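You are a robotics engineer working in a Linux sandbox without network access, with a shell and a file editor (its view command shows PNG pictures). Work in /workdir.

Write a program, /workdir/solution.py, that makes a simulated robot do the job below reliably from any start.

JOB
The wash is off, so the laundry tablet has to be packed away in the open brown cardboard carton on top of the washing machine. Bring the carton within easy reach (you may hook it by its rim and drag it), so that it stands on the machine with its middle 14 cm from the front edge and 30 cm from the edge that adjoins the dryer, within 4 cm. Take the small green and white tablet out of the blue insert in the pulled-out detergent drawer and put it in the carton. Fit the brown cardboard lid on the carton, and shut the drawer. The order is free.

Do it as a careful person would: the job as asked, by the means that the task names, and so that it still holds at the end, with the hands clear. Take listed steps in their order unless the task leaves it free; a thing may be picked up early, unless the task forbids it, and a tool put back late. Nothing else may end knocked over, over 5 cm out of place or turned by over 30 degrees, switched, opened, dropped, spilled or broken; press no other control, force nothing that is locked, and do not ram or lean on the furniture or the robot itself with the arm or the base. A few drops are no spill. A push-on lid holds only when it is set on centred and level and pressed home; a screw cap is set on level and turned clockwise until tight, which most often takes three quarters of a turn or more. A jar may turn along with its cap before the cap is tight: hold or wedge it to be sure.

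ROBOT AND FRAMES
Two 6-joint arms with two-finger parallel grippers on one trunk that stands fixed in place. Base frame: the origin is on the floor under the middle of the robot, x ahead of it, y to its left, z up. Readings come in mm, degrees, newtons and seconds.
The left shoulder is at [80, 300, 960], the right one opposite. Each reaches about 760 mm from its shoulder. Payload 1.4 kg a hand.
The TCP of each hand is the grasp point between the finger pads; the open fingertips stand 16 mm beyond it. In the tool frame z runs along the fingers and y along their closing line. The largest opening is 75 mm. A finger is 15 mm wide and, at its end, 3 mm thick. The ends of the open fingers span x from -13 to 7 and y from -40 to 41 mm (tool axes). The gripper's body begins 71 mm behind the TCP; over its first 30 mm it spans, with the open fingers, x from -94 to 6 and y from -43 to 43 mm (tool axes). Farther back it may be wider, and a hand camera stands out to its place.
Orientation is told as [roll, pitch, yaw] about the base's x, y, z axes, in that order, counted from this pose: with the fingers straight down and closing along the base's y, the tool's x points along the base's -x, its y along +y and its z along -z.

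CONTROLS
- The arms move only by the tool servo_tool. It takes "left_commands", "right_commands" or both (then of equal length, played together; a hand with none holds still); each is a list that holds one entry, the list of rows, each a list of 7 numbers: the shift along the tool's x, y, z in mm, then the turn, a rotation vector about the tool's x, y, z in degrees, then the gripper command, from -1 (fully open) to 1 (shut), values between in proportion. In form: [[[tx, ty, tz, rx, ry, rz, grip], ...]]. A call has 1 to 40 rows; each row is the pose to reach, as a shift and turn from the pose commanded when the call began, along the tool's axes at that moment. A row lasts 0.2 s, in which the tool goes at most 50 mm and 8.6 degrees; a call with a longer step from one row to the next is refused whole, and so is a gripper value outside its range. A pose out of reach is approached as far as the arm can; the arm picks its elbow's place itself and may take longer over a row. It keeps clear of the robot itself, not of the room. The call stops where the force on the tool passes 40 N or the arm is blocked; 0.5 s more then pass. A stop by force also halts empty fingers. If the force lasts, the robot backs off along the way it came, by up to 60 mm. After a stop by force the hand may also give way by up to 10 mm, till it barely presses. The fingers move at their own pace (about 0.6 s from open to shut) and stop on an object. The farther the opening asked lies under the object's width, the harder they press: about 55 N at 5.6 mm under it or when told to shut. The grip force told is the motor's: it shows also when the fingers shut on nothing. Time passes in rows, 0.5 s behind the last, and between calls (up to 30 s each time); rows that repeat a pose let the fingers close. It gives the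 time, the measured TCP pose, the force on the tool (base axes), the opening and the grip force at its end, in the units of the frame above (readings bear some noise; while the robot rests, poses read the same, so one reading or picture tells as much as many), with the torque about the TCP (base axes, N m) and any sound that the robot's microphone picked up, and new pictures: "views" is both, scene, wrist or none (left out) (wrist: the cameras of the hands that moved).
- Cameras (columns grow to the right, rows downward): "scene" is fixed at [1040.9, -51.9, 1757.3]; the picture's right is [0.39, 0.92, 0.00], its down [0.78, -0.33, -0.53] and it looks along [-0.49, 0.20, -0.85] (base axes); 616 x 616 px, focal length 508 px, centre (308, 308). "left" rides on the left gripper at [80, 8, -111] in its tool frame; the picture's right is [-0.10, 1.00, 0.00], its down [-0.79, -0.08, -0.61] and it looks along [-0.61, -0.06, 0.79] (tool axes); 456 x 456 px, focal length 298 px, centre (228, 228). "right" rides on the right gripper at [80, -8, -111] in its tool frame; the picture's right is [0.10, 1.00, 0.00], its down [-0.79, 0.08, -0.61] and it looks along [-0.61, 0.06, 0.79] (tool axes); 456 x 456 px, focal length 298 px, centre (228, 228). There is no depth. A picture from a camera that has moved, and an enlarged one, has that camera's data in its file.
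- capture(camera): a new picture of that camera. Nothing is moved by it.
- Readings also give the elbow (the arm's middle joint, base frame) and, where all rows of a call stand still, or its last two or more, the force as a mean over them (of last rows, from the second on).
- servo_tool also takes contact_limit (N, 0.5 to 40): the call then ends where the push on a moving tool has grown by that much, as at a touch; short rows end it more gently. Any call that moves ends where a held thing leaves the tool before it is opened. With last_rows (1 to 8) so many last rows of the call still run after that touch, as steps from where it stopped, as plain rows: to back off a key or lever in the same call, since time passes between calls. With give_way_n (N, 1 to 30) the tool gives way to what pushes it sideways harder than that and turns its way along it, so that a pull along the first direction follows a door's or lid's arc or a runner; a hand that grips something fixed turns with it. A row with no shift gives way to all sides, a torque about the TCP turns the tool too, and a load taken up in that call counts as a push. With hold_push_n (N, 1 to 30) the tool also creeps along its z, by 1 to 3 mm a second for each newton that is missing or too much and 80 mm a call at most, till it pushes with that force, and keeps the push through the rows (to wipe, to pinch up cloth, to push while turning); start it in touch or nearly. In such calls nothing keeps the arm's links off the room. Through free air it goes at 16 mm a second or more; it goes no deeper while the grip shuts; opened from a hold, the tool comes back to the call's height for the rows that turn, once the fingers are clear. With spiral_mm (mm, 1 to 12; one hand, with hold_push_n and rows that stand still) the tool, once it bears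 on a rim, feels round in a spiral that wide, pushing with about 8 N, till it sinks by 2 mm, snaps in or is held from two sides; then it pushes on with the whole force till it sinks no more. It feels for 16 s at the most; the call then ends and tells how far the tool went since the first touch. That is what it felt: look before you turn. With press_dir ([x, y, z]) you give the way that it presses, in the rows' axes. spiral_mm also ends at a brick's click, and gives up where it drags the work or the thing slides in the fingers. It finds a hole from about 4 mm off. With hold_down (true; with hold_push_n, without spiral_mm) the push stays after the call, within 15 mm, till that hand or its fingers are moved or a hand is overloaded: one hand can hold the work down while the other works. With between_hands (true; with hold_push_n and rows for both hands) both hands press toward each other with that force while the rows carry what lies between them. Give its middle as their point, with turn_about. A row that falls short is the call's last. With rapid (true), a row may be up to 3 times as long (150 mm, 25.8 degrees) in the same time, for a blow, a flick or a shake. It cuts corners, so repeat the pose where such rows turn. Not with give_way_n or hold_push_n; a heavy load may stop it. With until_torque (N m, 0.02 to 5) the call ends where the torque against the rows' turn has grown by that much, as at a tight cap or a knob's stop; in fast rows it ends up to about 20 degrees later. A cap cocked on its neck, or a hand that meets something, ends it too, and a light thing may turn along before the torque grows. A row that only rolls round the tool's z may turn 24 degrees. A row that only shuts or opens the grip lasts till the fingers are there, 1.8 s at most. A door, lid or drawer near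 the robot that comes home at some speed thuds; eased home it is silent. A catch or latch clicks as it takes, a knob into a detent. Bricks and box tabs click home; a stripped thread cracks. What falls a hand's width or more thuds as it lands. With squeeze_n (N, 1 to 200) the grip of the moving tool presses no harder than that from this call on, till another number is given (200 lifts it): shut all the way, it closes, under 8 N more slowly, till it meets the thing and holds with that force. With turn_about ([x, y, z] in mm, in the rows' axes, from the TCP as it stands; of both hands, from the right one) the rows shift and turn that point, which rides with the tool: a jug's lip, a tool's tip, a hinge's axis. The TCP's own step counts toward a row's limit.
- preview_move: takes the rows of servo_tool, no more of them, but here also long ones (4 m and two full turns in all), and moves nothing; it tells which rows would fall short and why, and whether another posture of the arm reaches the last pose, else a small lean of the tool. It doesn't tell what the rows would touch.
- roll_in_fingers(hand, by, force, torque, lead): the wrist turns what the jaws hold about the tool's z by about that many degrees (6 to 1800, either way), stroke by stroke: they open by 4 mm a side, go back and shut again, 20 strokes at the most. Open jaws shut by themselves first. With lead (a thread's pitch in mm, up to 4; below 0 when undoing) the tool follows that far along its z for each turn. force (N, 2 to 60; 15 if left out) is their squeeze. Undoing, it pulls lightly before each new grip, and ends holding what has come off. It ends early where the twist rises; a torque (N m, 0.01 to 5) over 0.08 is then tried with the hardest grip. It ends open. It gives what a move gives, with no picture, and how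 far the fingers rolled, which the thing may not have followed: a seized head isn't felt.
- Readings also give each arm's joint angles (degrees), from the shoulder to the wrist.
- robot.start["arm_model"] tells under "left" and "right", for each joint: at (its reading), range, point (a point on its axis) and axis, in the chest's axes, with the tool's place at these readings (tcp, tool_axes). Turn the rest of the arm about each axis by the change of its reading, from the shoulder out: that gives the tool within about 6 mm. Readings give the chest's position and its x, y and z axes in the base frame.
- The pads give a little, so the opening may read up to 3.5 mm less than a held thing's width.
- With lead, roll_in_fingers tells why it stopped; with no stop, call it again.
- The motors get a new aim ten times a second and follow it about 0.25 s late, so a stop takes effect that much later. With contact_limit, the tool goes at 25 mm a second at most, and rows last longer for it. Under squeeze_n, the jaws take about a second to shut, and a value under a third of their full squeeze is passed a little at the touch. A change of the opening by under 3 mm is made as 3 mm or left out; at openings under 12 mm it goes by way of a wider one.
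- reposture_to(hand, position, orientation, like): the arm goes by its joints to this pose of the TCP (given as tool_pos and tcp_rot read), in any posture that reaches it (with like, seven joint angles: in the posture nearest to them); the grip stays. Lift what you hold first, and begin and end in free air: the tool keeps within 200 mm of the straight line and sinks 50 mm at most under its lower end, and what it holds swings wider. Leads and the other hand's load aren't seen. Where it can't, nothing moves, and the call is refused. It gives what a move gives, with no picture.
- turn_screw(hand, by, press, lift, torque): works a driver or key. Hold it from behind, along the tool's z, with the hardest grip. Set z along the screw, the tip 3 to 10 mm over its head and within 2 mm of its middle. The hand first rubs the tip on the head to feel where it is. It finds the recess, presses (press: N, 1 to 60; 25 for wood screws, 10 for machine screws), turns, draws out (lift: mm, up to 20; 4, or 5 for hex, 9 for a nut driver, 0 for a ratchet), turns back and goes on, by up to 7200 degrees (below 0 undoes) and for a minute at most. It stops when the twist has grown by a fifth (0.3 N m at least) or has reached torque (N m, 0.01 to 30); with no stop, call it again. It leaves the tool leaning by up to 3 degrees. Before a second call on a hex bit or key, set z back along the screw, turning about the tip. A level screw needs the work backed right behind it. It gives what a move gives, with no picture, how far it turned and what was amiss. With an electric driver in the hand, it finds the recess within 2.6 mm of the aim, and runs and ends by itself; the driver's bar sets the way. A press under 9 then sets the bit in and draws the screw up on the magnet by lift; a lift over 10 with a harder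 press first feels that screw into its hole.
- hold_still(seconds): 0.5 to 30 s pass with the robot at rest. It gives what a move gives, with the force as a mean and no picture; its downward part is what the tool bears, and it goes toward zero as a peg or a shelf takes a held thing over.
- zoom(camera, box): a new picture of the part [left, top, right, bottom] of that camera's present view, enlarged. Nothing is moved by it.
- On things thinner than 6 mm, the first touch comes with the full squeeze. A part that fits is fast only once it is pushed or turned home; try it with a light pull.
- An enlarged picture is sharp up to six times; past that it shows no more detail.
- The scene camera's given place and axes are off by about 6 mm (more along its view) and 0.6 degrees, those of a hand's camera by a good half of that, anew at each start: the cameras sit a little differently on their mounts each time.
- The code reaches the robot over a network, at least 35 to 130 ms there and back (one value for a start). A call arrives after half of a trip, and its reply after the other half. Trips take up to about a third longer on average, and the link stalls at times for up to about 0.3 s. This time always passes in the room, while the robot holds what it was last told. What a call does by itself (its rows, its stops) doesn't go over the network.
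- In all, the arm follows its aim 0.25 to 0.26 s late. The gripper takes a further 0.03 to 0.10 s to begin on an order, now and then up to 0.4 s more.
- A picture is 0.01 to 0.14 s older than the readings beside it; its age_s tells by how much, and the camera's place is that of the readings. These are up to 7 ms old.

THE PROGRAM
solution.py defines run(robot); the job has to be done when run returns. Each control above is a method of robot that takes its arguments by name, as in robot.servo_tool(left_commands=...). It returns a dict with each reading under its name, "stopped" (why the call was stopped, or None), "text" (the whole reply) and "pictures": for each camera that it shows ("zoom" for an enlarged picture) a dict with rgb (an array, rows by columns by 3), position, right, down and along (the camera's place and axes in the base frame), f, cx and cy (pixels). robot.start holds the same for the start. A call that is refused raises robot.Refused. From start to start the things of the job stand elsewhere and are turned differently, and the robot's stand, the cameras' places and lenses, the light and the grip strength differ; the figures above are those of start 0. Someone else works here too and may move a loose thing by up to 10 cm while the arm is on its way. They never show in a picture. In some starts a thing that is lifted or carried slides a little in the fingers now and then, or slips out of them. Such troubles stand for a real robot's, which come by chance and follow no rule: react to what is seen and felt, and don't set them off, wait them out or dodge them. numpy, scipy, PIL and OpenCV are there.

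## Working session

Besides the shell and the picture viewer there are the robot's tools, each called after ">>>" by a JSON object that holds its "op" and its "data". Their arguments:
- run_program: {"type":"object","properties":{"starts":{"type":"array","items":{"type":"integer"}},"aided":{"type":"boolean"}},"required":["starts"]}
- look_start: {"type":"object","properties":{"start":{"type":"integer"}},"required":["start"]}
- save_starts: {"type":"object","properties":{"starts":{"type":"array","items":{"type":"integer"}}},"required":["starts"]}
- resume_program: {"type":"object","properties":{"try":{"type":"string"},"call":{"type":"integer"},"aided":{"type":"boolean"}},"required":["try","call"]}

Start 0 reads:
time_s: 0.0
left_tool_pos: [495.6, 297.3, 884.2]
left_tcp_rot: [-0.4, 0.3, -0.6]
left_wrist_force: [-1.2, 0.0, -0.1]
left_wrist_torque: [0.01, -0.03, -0.03]
left_finger_gap: 75.0
left_grip_force: 0.2
left_joint angles: [0.3, 52.2, 0.0, 51.0, 77.1, 89.6, -0.3]
left_elbow: [289.0, 299.0, 1122.1]
right_tool_pos: [397.2, -299.5, 884.2]
right_tcp_rot: [-0.4, -0.1, 0.6]
right_wrist_force: [-0.7, 0.3, 0.0]
right_wrist_torque: [0.01, -0.02, -0.03]
right_finger_gap: 75.0
right_grip_force: 0.1
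right_joint angles: [0.3, 26.8, 0.0, 93.4, 59.8, 90.4, -0.3]
right_elbow: [198.8, -299.1, 1196.0]
chest position: [0.1, -0.1, 960.0]
chest axes: [[1.0, 0.0, 0.0], [0.0, 1.0, 0.0], [0.0, 0.0, 1.0]]
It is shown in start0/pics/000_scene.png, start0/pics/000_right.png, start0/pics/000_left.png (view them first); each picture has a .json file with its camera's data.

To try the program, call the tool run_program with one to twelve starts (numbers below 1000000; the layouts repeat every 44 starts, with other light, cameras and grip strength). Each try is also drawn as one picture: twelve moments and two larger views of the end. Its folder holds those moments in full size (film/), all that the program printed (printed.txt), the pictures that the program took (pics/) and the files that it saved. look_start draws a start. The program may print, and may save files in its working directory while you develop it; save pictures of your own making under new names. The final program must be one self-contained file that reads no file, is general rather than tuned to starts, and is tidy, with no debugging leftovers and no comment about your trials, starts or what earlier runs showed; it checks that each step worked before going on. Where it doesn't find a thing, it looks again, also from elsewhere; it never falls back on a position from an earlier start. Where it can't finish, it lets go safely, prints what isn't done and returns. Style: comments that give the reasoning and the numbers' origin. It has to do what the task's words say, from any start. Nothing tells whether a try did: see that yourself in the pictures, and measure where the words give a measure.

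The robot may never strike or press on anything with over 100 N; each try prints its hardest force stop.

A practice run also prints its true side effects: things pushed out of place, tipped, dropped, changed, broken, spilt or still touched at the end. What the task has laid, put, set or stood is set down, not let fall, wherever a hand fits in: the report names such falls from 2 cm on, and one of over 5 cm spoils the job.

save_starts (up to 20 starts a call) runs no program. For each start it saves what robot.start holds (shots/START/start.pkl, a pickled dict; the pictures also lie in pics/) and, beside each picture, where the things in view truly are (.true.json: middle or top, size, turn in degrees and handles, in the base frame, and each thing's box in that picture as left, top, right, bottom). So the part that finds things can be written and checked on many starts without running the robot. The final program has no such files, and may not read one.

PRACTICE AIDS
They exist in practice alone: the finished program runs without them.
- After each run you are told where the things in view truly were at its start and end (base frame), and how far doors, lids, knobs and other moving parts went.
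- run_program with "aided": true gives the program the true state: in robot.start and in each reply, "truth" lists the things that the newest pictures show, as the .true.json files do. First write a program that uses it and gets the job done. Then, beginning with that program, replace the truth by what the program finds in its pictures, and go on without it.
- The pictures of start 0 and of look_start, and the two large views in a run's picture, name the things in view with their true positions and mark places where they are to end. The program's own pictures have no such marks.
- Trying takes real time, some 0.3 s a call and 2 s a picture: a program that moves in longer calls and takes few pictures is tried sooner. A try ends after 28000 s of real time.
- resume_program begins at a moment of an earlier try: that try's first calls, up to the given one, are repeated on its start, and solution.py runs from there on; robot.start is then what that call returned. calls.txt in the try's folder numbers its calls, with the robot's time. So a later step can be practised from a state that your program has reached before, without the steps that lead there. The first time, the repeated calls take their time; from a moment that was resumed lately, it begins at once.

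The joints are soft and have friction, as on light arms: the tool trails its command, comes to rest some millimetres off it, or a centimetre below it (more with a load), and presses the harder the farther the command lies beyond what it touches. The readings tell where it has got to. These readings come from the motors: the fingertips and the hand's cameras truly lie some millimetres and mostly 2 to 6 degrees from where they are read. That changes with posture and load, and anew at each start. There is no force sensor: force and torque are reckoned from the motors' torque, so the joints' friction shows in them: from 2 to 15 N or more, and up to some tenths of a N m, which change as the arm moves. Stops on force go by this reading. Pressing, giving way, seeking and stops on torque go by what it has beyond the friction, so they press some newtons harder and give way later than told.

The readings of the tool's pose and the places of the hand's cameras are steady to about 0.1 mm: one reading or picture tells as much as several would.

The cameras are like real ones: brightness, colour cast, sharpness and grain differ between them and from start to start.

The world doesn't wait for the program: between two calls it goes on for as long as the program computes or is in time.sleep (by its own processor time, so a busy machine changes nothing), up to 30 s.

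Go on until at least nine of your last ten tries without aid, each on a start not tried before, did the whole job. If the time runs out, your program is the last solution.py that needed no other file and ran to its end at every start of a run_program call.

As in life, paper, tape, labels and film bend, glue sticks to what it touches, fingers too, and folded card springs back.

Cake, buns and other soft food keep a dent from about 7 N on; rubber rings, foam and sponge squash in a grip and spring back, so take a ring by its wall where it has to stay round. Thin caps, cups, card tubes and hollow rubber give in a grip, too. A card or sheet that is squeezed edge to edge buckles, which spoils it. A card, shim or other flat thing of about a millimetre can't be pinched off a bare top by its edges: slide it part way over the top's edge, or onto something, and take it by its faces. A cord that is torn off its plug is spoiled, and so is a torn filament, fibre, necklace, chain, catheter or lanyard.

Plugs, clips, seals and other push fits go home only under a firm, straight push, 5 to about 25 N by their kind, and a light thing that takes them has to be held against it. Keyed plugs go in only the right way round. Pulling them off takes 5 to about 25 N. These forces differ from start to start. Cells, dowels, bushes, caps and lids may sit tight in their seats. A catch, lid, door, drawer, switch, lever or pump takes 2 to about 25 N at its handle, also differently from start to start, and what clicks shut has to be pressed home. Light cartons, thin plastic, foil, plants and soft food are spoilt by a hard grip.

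```bash
cd /workdir; ls -laR . | head -50; cat start0/pics/*.json; nproc; free -g; python3 -V
```

```text
.:
total 16
drwxr-xr-x  4 agent agent 4096 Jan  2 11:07 .
drwxr-xr-x 22 root  root  4096 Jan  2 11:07 ..
drwxr-xr-x  2 agent agent 4096 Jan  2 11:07 pics
drwxr-xr-x  3 agent agent 4096 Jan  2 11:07 start0

./pics:
total 8
drwxr-xr-x 2 agent agent 4096 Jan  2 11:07 .
drwxr-xr-x 4 agent agent 4096 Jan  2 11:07 ..

./start0:
total 12
drwxr-xr-x 3 agent agent 4096 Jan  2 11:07 .
drwxr-xr-x 4 agent agent 4096 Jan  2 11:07 ..
drwxr-xr-x 2 agent agent 4096 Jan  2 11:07 pics

./start0/pics:
total 1092
drwxr-xr-x 2 agent agent   4096 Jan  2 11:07 .
drwxr-xr-x 3 agent agent   4096 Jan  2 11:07 ..
-rw-r--r-- 1 agent agent    196 Jan  1  1970 000_left.json
-rw-r--r-- 1 agent agent 252710 Jan  1  1970 000_left.png
-rw-r--r-- 1 agent agent    197 Jan  1  1970 000_right.json
-rw-r--r-- 1 agent agent 278244 Jan  1  1970 000_right.png
-rw-r--r-- 1 agent agent    195 Jan  1  1970 000_scene.json
-rw-r--r-- 1 agent agent 563043 Jan  1  1970 000_scene.png
{"position": [415.8, 305.9, 995.4], "right": [0.1073, 0.9942, -0.0079], "down": [0.7883, -0.0802, 0.6101], "along": [0.6059, -0.0717, -0.7923], "f": 298.0, "cx": 228.0, "cy": 228.0, "age_s": 0.07}{"position": [315.6, -306.8, 995.5], "right": [-0.1073, 0.9942, -0.0084], "down": [0.7843, 0.0898, 0.6138], "along": [0.6111, 0.0592, -0.7894], "f": 298.0, "cx": 228.0, "cy": 228.0, "age_s": 0.094}{"position": [1040.9, -51.9, 1757.3], "right": [0.3875, 0.9219, 0.0], "down": [0.783, -0.3291, -0.5278], "along": [-0.4866, 0.2045, -0.8494], "f": 507.7, "cx": 308.0, "cy": 308.0, "age_s": 0.084}2
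               total        used        free      shared  buff/cache   available
Mem:               3           0           3           0           0           3
Swap:              0           0           0
Python 3.13.15
```

View /workdir/start0/pics/000_scene.png

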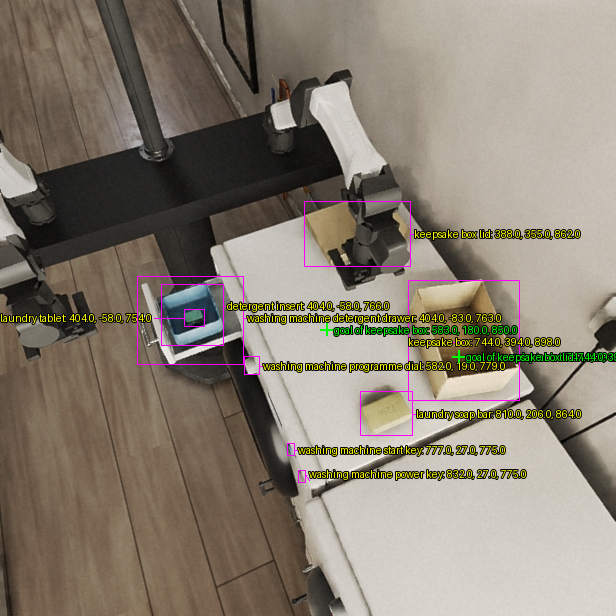

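View /workdir/start0/pics/000_left.png

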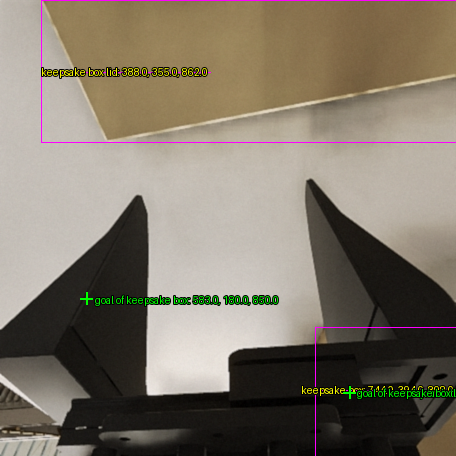

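View /workdir/start0/pics/000_right.png

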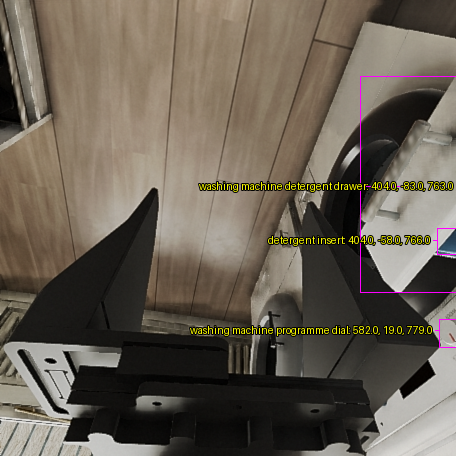

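>>> {"op": "save_starts", "data": {"starts": [0,1,2,3,4,5,6,7,8,9,10,11,12,13,14,15,16,17,18,19]}}

```text
shots/0: start.pkl, pics/000_scene.true.json, pics/000_right.true.json, pics/000_left.true.json
shots/1: start.pkl, pics/000_scene.true.json, pics/000_right.true.json, pics/000_left.true.json
shots/2: start.pkl, pics/000_scene.true.json, pics/000_right.true.json, pics/000_left.true.json
shots/3: start.pkl, pics/000_scene.true.json, pics/000_right.true.json, pics/000_left.true.json
shots/4: start.pkl, pics/000_scene.true.json, pics/000_right.true.json, pics/000_left.true.json
shots/5: start.pkl, pics/000_scene.true.json, pics/000_right.true.json, pics/000_left.true.json
shots/6: start.pkl, pics/000_scene.true.json, pics/000_right.true.json, pics/000_left.true.json
shots/7: start.pkl, pics/000_scene.true.json, pics/000_right.true.json, pics/000_left.true.json
shots/8: start.pkl, pics/000_scene.true.json, pics/000_right.true.json, pics/000_left.true.json
shots/9: start.pkl, pics/000_scene.true.json, pics/000_right.true.json, pics/000_left.true.json
shots/10: start.pkl, pics/000_scene.true.json, pics/000_right.true.json, pics/000_left.true.json
shots/11: start.pkl, pics/000_scene.true.json, pics/000_right.true.json, pics/000_left.true.json
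shots/12: start.pkl, pics/000_scene.true.json, pics/000_right.true.json, pics/000_left.true.json
shots/13: start.pkl, pics/000_scene.true.json, pics/000_right.true.json, pics/000_left.true.json
shots/14: start.pkl, pics/000_scene.true.json, pics/000_right.true.json, pics/000_left.true.json
shots/15: start.pkl, pics/000_scene.true.json, pics/000_right.true.json, pics/000_left.true.json
shots/16: start.pkl, pics/000_scene.true.json, pics/000_right.true.json, pics/000_left.true.json
shots/17: start.pkl, pics/000_scene.true.json, pics/000_right.true.json, pics/000_left.true.json
shots/18: start.pkl, pics/000_scene.true.json, pics/000_right.true.json, pics/000_left.true.json
shots/19: start.pkl, pics/000_scene.true.json, pics/000_right.true.json, pics/000_left.true.json
```

>>> {"op": "look_start", "data": {"start": 1}}

```text
time_s: 0.0
left_tool_pos: [305.6, 301.0, 884.2]
left_tcp_rot: [-0.4, 0.0, 0.2]
left_wrist_force: [-0.2, 0.6, 0.3]
left_wrist_torque: [0.0, 0.02, -0.02]
left_finger_gap: 75.0
left_grip_force: 0.0
left_joint angles: [-0.4, 8.0, 0.0, 118.4, 53.6, 89.6, -0.3]
left_elbow: [117.0, 300.1, 1220.9]
right_tool_pos: [397.0, -299.8, 884.1]
right_tcp_rot: [-0.5, 0.0, 0.6]
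right_wrist_force: [-0.2, 1.0, -0.6]
right_wrist_torque: [-0.01, -0.01, 0.02]
right_finger_gap: 75.0
right_grip_force: 0.0
right_joint angles: [0.3, 26.8, 0.0, 93.4, 59.9, 90.5, -0.3]
right_elbow: [199.1, -299.0, 1196.1]
chest position: [-0.2, -0.0, 959.8]
chest axes: [[1.0, 0.0, 0.0], [0.0, 1.0, 0.0], [0.0, 0.0, 1.0]]
pictures: runs/002_start1/pics/000_scene.png, runs/002_start1/pics/000_right.png, runs/002_start1/pics/000_left.png
```

>>> {"op": "save_starts", "data": {"starts": [20,21,22,23,24,25,26,27,28,29,30,31,32,33,34,35,36,37,38,39]}}

```text
shots/20: start.pkl, pics/000_scene.true.json, pics/000_right.true.json, pics/000_left.true.json
shots/21: start.pkl, pics/000_scene.true.json, pics/000_right.true.json, pics/000_left.true.json
shots/22: start.pkl, pics/000_scene.true.json, pics/000_right.true.json, pics/000_left.true.json
shots/23: start.pkl, pics/000_scene.true.json, pics/000_right.true.json, pics/000_left.true.json
shots/24: start.pkl, pics/000_scene.true.json, pics/000_right.true.json, pics/000_left.true.json
shots/25: start.pkl, pics/000_scene.true.json, pics/000_right.true.json, pics/000_left.true.json
shots/26: start.pkl, pics/000_scene.true.json, pics/000_right.true.json, pics/000_left.true.json
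shots/27: start.pkl, pics/000_scene.true.json, pics/000_right.true.json, pics/000_left.true.json
shots/28: start.pkl, pics/000_scene.true.json, pics/000_right.true.json, pics/000_left.true.json
shots/29: start.pkl, pics/000_scene.true.json, pics/000_right.true.json, pics/000_left.true.json
shots/30: start.pkl, pics/000_scene.true.json, pics/000_right.true.json, pics/000_left.true.json
shots/31: start.pkl, pics/000_scene.true.json, pics/000_right.true.json, pics/000_left.true.json
shots/32: start.pkl, pics/000_scene.true.json, pics/000_right.true.json, pics/000_left.true.json
shots/33: start.pkl, pics/000_scene.true.json, pics/000_right.true.json, pics/000_left.true.json
shots/34: start.pkl, pics/000_scene.true.json, pics/000_right.true.json, pics/000_left.true.json
shots/35: start.pkl, pics/000_scene.true.json, pics/000_right.true.json, pics/000_left.true.json
shots/36: start.pkl, pics/000_scene.true.json, pics/000_right.true.json, pics/000_left.true.json
shots/37: start.pkl, pics/000_scene.true.json, pics/000_right.true.json, pics/000_left.true.json
shots/38: start.pkl, pics/000_scene.true.json, pics/000_right.true.json, pics/000_left.true.json
shots/39: start.pkl, pics/000_scene.true.json, pics/000_right.true.json, pics/000_left.true.json
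```

```bash
cd /workdir; cat shots/0/pics/000_scene.true.json; echo; python3 -c "
import pickle
s=pickle.load(open('shots/0/start.pkl','rb'))
for k,v in s.items():
    if k=='pictures':
        for c,p in v.items(): print(c,{a:(b if a!='rgb' else b.shape) for a,b in p.items()})
    else: print(k,v)
"
```

```text
{"time_s": 0.0, "things": [{"name": "keepsake box", "centre": [744.0, 394.0, 898.0], "size": [192.0, 132.0, 96.0], "yaw": -14.0, "tilt": 0, "foot_top_z": [850.0, 946.0], "box": [408, 280, 519, 400]}, {"name": "washing machine top", "top": [590.0, 260.0, 850.0], "size": [360.0, 520.0], "yaw": -90.0}, {"name": "laundry tablet", "centre": [404.0, -58.0, 754.0], "size": [40.0, 28.0, 18.0], "yaw": -90.0, "tilt": 0, "foot_top_z": [745.0, 763.0], "box": [184, 309, 204, 326]}, {"name": "keepsake box lid", "centre": [388.0, 355.0, 862.0], "size": [200.0, 140.0, 25.0], "yaw": -89.0, "tilt": 0, "foot_top_z": [850.0, 875.0], "box": [304, 201, 410, 266]}, {"name": "washing machine detergent drawer", "centre": [404.0, -83.0, 763.0], "handles": [[405.0, -167.0, 775.0]], "moves": "slides", "axis": [0.0, -1.0, 0.0], "now": 170.0, "shut_open": [0.0, 170.0], "box": [137, 276, 243, 364]}, {"name": "detergent insert", "centre": [404.0, -58.0, 766.0], "size": [110.0, 110.0, 50.0], "yaw": 0.0, "tilt": 0, "foot_top_z": [741.0, 791.0], "box": [161, 284, 223, 345]}, {"name": "washing machine programme dial", "centre": [582.0, 19.0, 779.0], "handles": [[582.0, 16.0, 779.0]], "moves": "turns", "axis": [0.0, 1.0, 0.0], "pivot": [582.0, 30.0, 779.0], "now": 0.0, "shut_open": [0.0, 300.0], "box": [244, 356, 259, 374]}, {"name": "laundry soap bar", "centre": [810.0, 206.0, 864.0], "size": [80.0, 52.0, 28.0], "yaw": -90.0, "tilt": 0, "foot_top_z": [850.0, 878.0], "box": [360, 391, 412, 435]},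 {"name": "washing machine start key", "centre": [777.0, 27.0, 775.0], "handles": [[777.0, 25.0, 775.0]], "moves": "slides", "axis": [0.0, 1.0, 0.0], "now": -0.0, "shut_open": [0.0, 2.0], "box": [287, 443, 294, 455]}, {"name": "washing machine power key", "centre": [832.0, 27.0, 775.0], "handles": [[832.0, 25.0, 775.0]], "moves": "slides", "axis": [0.0, 1.0, 0.0], "now": -0.0, "shut_open": [0.0, 2.0], "box": [298, 470, 305, 482]}]}
stopped None
text time_s: 0.0
left_tool_pos: [495.6, 297.3, 884.2]
left_tcp_rot: [-0.4, 0.3, -0.6]
left_wrist_force: [-1.2, 0.0, -0.1]
left_wrist_torque: [0.01, -0.03, -0.03]
left_finger_gap: 75.0
left_grip_force: 0.2
left_joint angles: [0.3, 52.2, 0.0, 51.0, 77.1, 89.6, -0.3]
left_elbow: [289.0, 299.0, 1122.1]
right_tool_pos: [397.2, -299.5, 884.2]
right_tcp_rot: [-0.4, -0.1, 0.6]
right_wrist_force: [-0.7, 0.3, 0.0]
right_wrist_torque: [0.01, -0.02, -0.03]
right_finger_gap: 75.0
right_grip_force: 0.1
right_joint angles: [0.3, 26.8, 0.0, 93.4, 59.8, 90.4, -0.3]
right_elbow: [198.8, -299.1, 1196.0]
chest position: [0.1, -0.1, 960.0]
chest axes: [[1.0, 0.0, 0.0], [0.0, 1.0, 0.0], [0.0, 0.0, 1.0]]
time_s 0.0
left_tool_pos [495.6, 297.3, 884.2]
left_tcp_rot [-0.4, 0.3, -0.6]
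left_wrist_force [-1.2, 0.0, -0.1]
left_wrist_torque [0.01, -0.03, -0.03]
left_finger_gap 75.0
left_grip_force 0.2
left_joint angles [0.3, 52.2, 0.0, 51.0, 77.1, 89.6, -0.3]
left_elbow [289.0, 299.0, 1122.1]
right_tool_pos [397.2, -299.5, 884.2]
right_tcp_rot [-0.4, -0.1, 0.6]
right_wrist_force [-0.7, 0.3, 0.0]
right_wrist_torque [0.01, -0.02, -0.03]
right_finger_gap 75.0
right_grip_force 0.1
right_joint angles [0.3, 26.8, 0.0, 93.4, 59.8, 90.4, -0.3]
right_elbow [198.8, -299.1, 1196.0]
chest position [0.1, -0.1, 960.0]
chest axes [[1.0, 0.0, 0.0], [0.0, 1.0, 0.0], [0.0, 0.0, 1.0]]
scene {'position': array([1040.9,  -51.9, 1757.3]), 'right': array([0.3875, 0.9219, 0.    ]), 'down': array([ 0.783 , -0.3291, -0.5278]), 'along': array([-0.4866,  0.2045, -0.8494]), 'f': 507.7, 'cx': 308.0, 'cy': 308.0, 'age_s': 0.084, 'rgb': (616, 616, 3)}
right {'position': array([ 315.6, -306.8,  995.5]), 'right': array([-0.1073,  0.9942, -0.0084]), 'down': array([0.7843, 0.0898, 0.6138]), 'along': array([ 0.6111,  0.0592, -0.7894]), 'f': 298.0, 'cx': 228.0, 'cy': 228.0, 'age_s': 0.094, 'rgb': (456, 456, 3)}
left {'position': array([415.8, 305.9, 995.4]), 'right': array([ 0.1073,  0.9942, -0.0079]), 'down': array([ 0.7883, -0.0802,  0.6101]), 'along': array([ 0.6059, -0.0717, -0.7923]), 'f': 298.0, 'cx': 228.0, 'cy': 228.0, 'age_s': 0.07, 'rgb': (456, 456, 3)}
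arm_model {'left': {'at': [0.26, 52.19, 0.0, 50.99, 77.08, 89.65, -0.33], 'range': [[-148.0, 173.0], [-88.0, 118.0], [0.0, 0.0], [2.0, 175.0], [-88.0, 88.0], [2.0, 178.0], [-118.0, 118.0]], 'point': [[60.0, 300.0, -40.9], [80.0, 299.9, 0.0], [80.0, 299.9, 0.0], [288.6, 298.9, 161.8], [540.8, 297.8, 164.4], [580.0, 297.6, 90.2], [540.3, 297.6, 55.1]], 'axis': [[0.0, 0.0, -1.0], [0.0046, 1.0, 0.0], [0.0, 0.0, 0.0], [0.0046, 1.0, 0.0], [0.0046, 1.0, 0.0], [1.0, -0.0046, -0.0046], [0.0046, 0.0062, 1.0]], 'slides': [False, False, False, False, False, False, False], 'tcp': [495.7, 297.2, -75.7], 'tool_axes': [[-0.9999, 0.0103, 0.0046], [0.0103, 0.9999, -0.0062], [-0.0046, -0.0062, -1.0]]}, 'right': {'at': [0.31, 26.79, 0.0, 93.35, 59.76, 90.39, -0.25], 'range': [[-148.0, 173.0], [-88.0, 118.0], [0.0, 0.0], [2.0, 175.0], [-88.0, 88.0], [2.0, 178.0], [-118.0, 118.0]], 'point': [[60.0, -300.0, -40.9], [80.0, -299.9, 0.0], [80.0, -299.9, 0.0], [199.0, -299.2, 235.7], [441.0, -297.9, 164.5], [480.6, -297.7, 90.6], [441.2, -298.2, 55.2]], 'axis': [[0.0, 0.0, 1.0], [-0.0055, 1.0, 0.0], [0.0, 0.0, 0.0], [-0.0055, 1.0, 0.0], [-0.0055, 1.0, 0.0], [-1.0, -0.0055, -0.0016], [0.0017, -0.0068, -1.0]], 'slides': [False, False, False, False, False, False, False], 'tcp': [397.4, -299.5, -75.8], 'tool_axes': [[-1.0, -0.0098, -0.0016], [-0.0098, 0.9999, -0.0068], [0.0017, -0.0068, -1.0]]}}
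```

View /workdir/runs/002_start1/pics/000_scene.png

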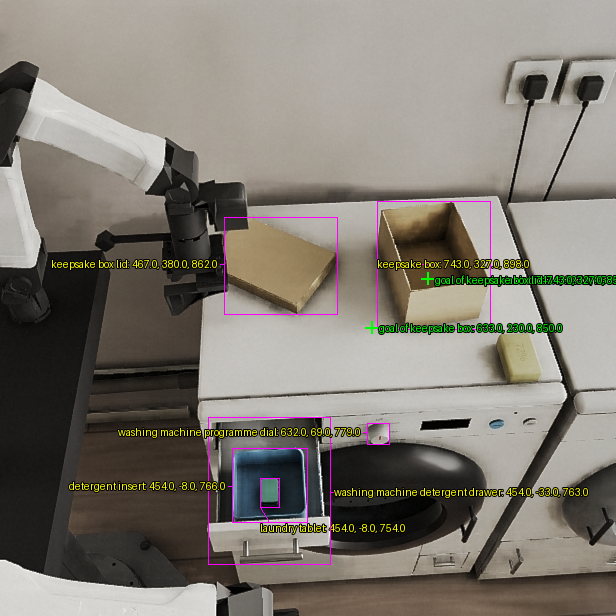

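>>> {"op": "save_starts", "data": {"starts": [40,41,42,43,44,45,46,47,48,49,50,51,52,53,54,55,56,57,58,59]}}

```text
shots/40: start.pkl, pics/000_scene.true.json, pics/000_right.true.json, pics/000_left.true.json
shots/41: start.pkl, pics/000_scene.true.json, pics/000_right.true.json, pics/000_left.true.json
shots/42: start.pkl, pics/000_scene.true.json, pics/000_right.true.json, pics/000_left.true.json
shots/43: start.pkl, pics/000_scene.true.json, pics/000_right.true.json, pics/000_left.true.json
shots/44: start.pkl, pics/000_scene.true.json, pics/000_right.true.json, pics/000_left.true.json
shots/45: start.pkl, pics/000_scene.true.json, pics/000_right.true.json, pics/000_left.true.json
shots/46: start.pkl, pics/000_scene.true.json, pics/000_right.true.json, pics/000_left.true.json
shots/47: start.pkl, pics/000_scene.true.json, pics/000_right.true.json, pics/000_left.true.json
shots/48: start.pkl, pics/000_scene.true.json, pics/000_right.true.json, pics/000_left.true.json
shots/49: start.pkl, pics/000_scene.true.json, pics/000_right.true.json, pics/000_left.true.json
shots/50: start.pkl, pics/000_scene.true.json, pics/000_right.true.json, pics/000_left.true.json
shots/51: start.pkl, pics/000_scene.true.json, pics/000_right.true.json, pics/000_left.true.json
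shots/52: start.pkl, pics/000_scene.true.json, pics/000_right.true.json, pics/000_left.true.json
shots/53: start.pkl, pics/000_scene.true.json, pics/000_right.true.json, pics/000_left.true.json
shots/54: start.pkl, pics/000_scene.true.json, pics/000_right.true.json, pics/000_left.true.json
shots/55: start.pkl, pics/000_scene.true.json, pics/000_right.true.json, pics/000_left.true.json
shots/56: start.pkl, pics/000_scene.true.json, pics/000_right.true.json, pics/000_left.true.json
shots/57: start.pkl, pics/000_scene.true.json, pics/000_right.true.json, pics/000_left.true.json
shots/58: start.pkl, pics/000_scene.true.json, pics/000_right.true.json, pics/000_left.true.json
shots/59: start.pkl, pics/000_scene.true.json, pics/000_right.true.json, pics/000_left.true.json
```

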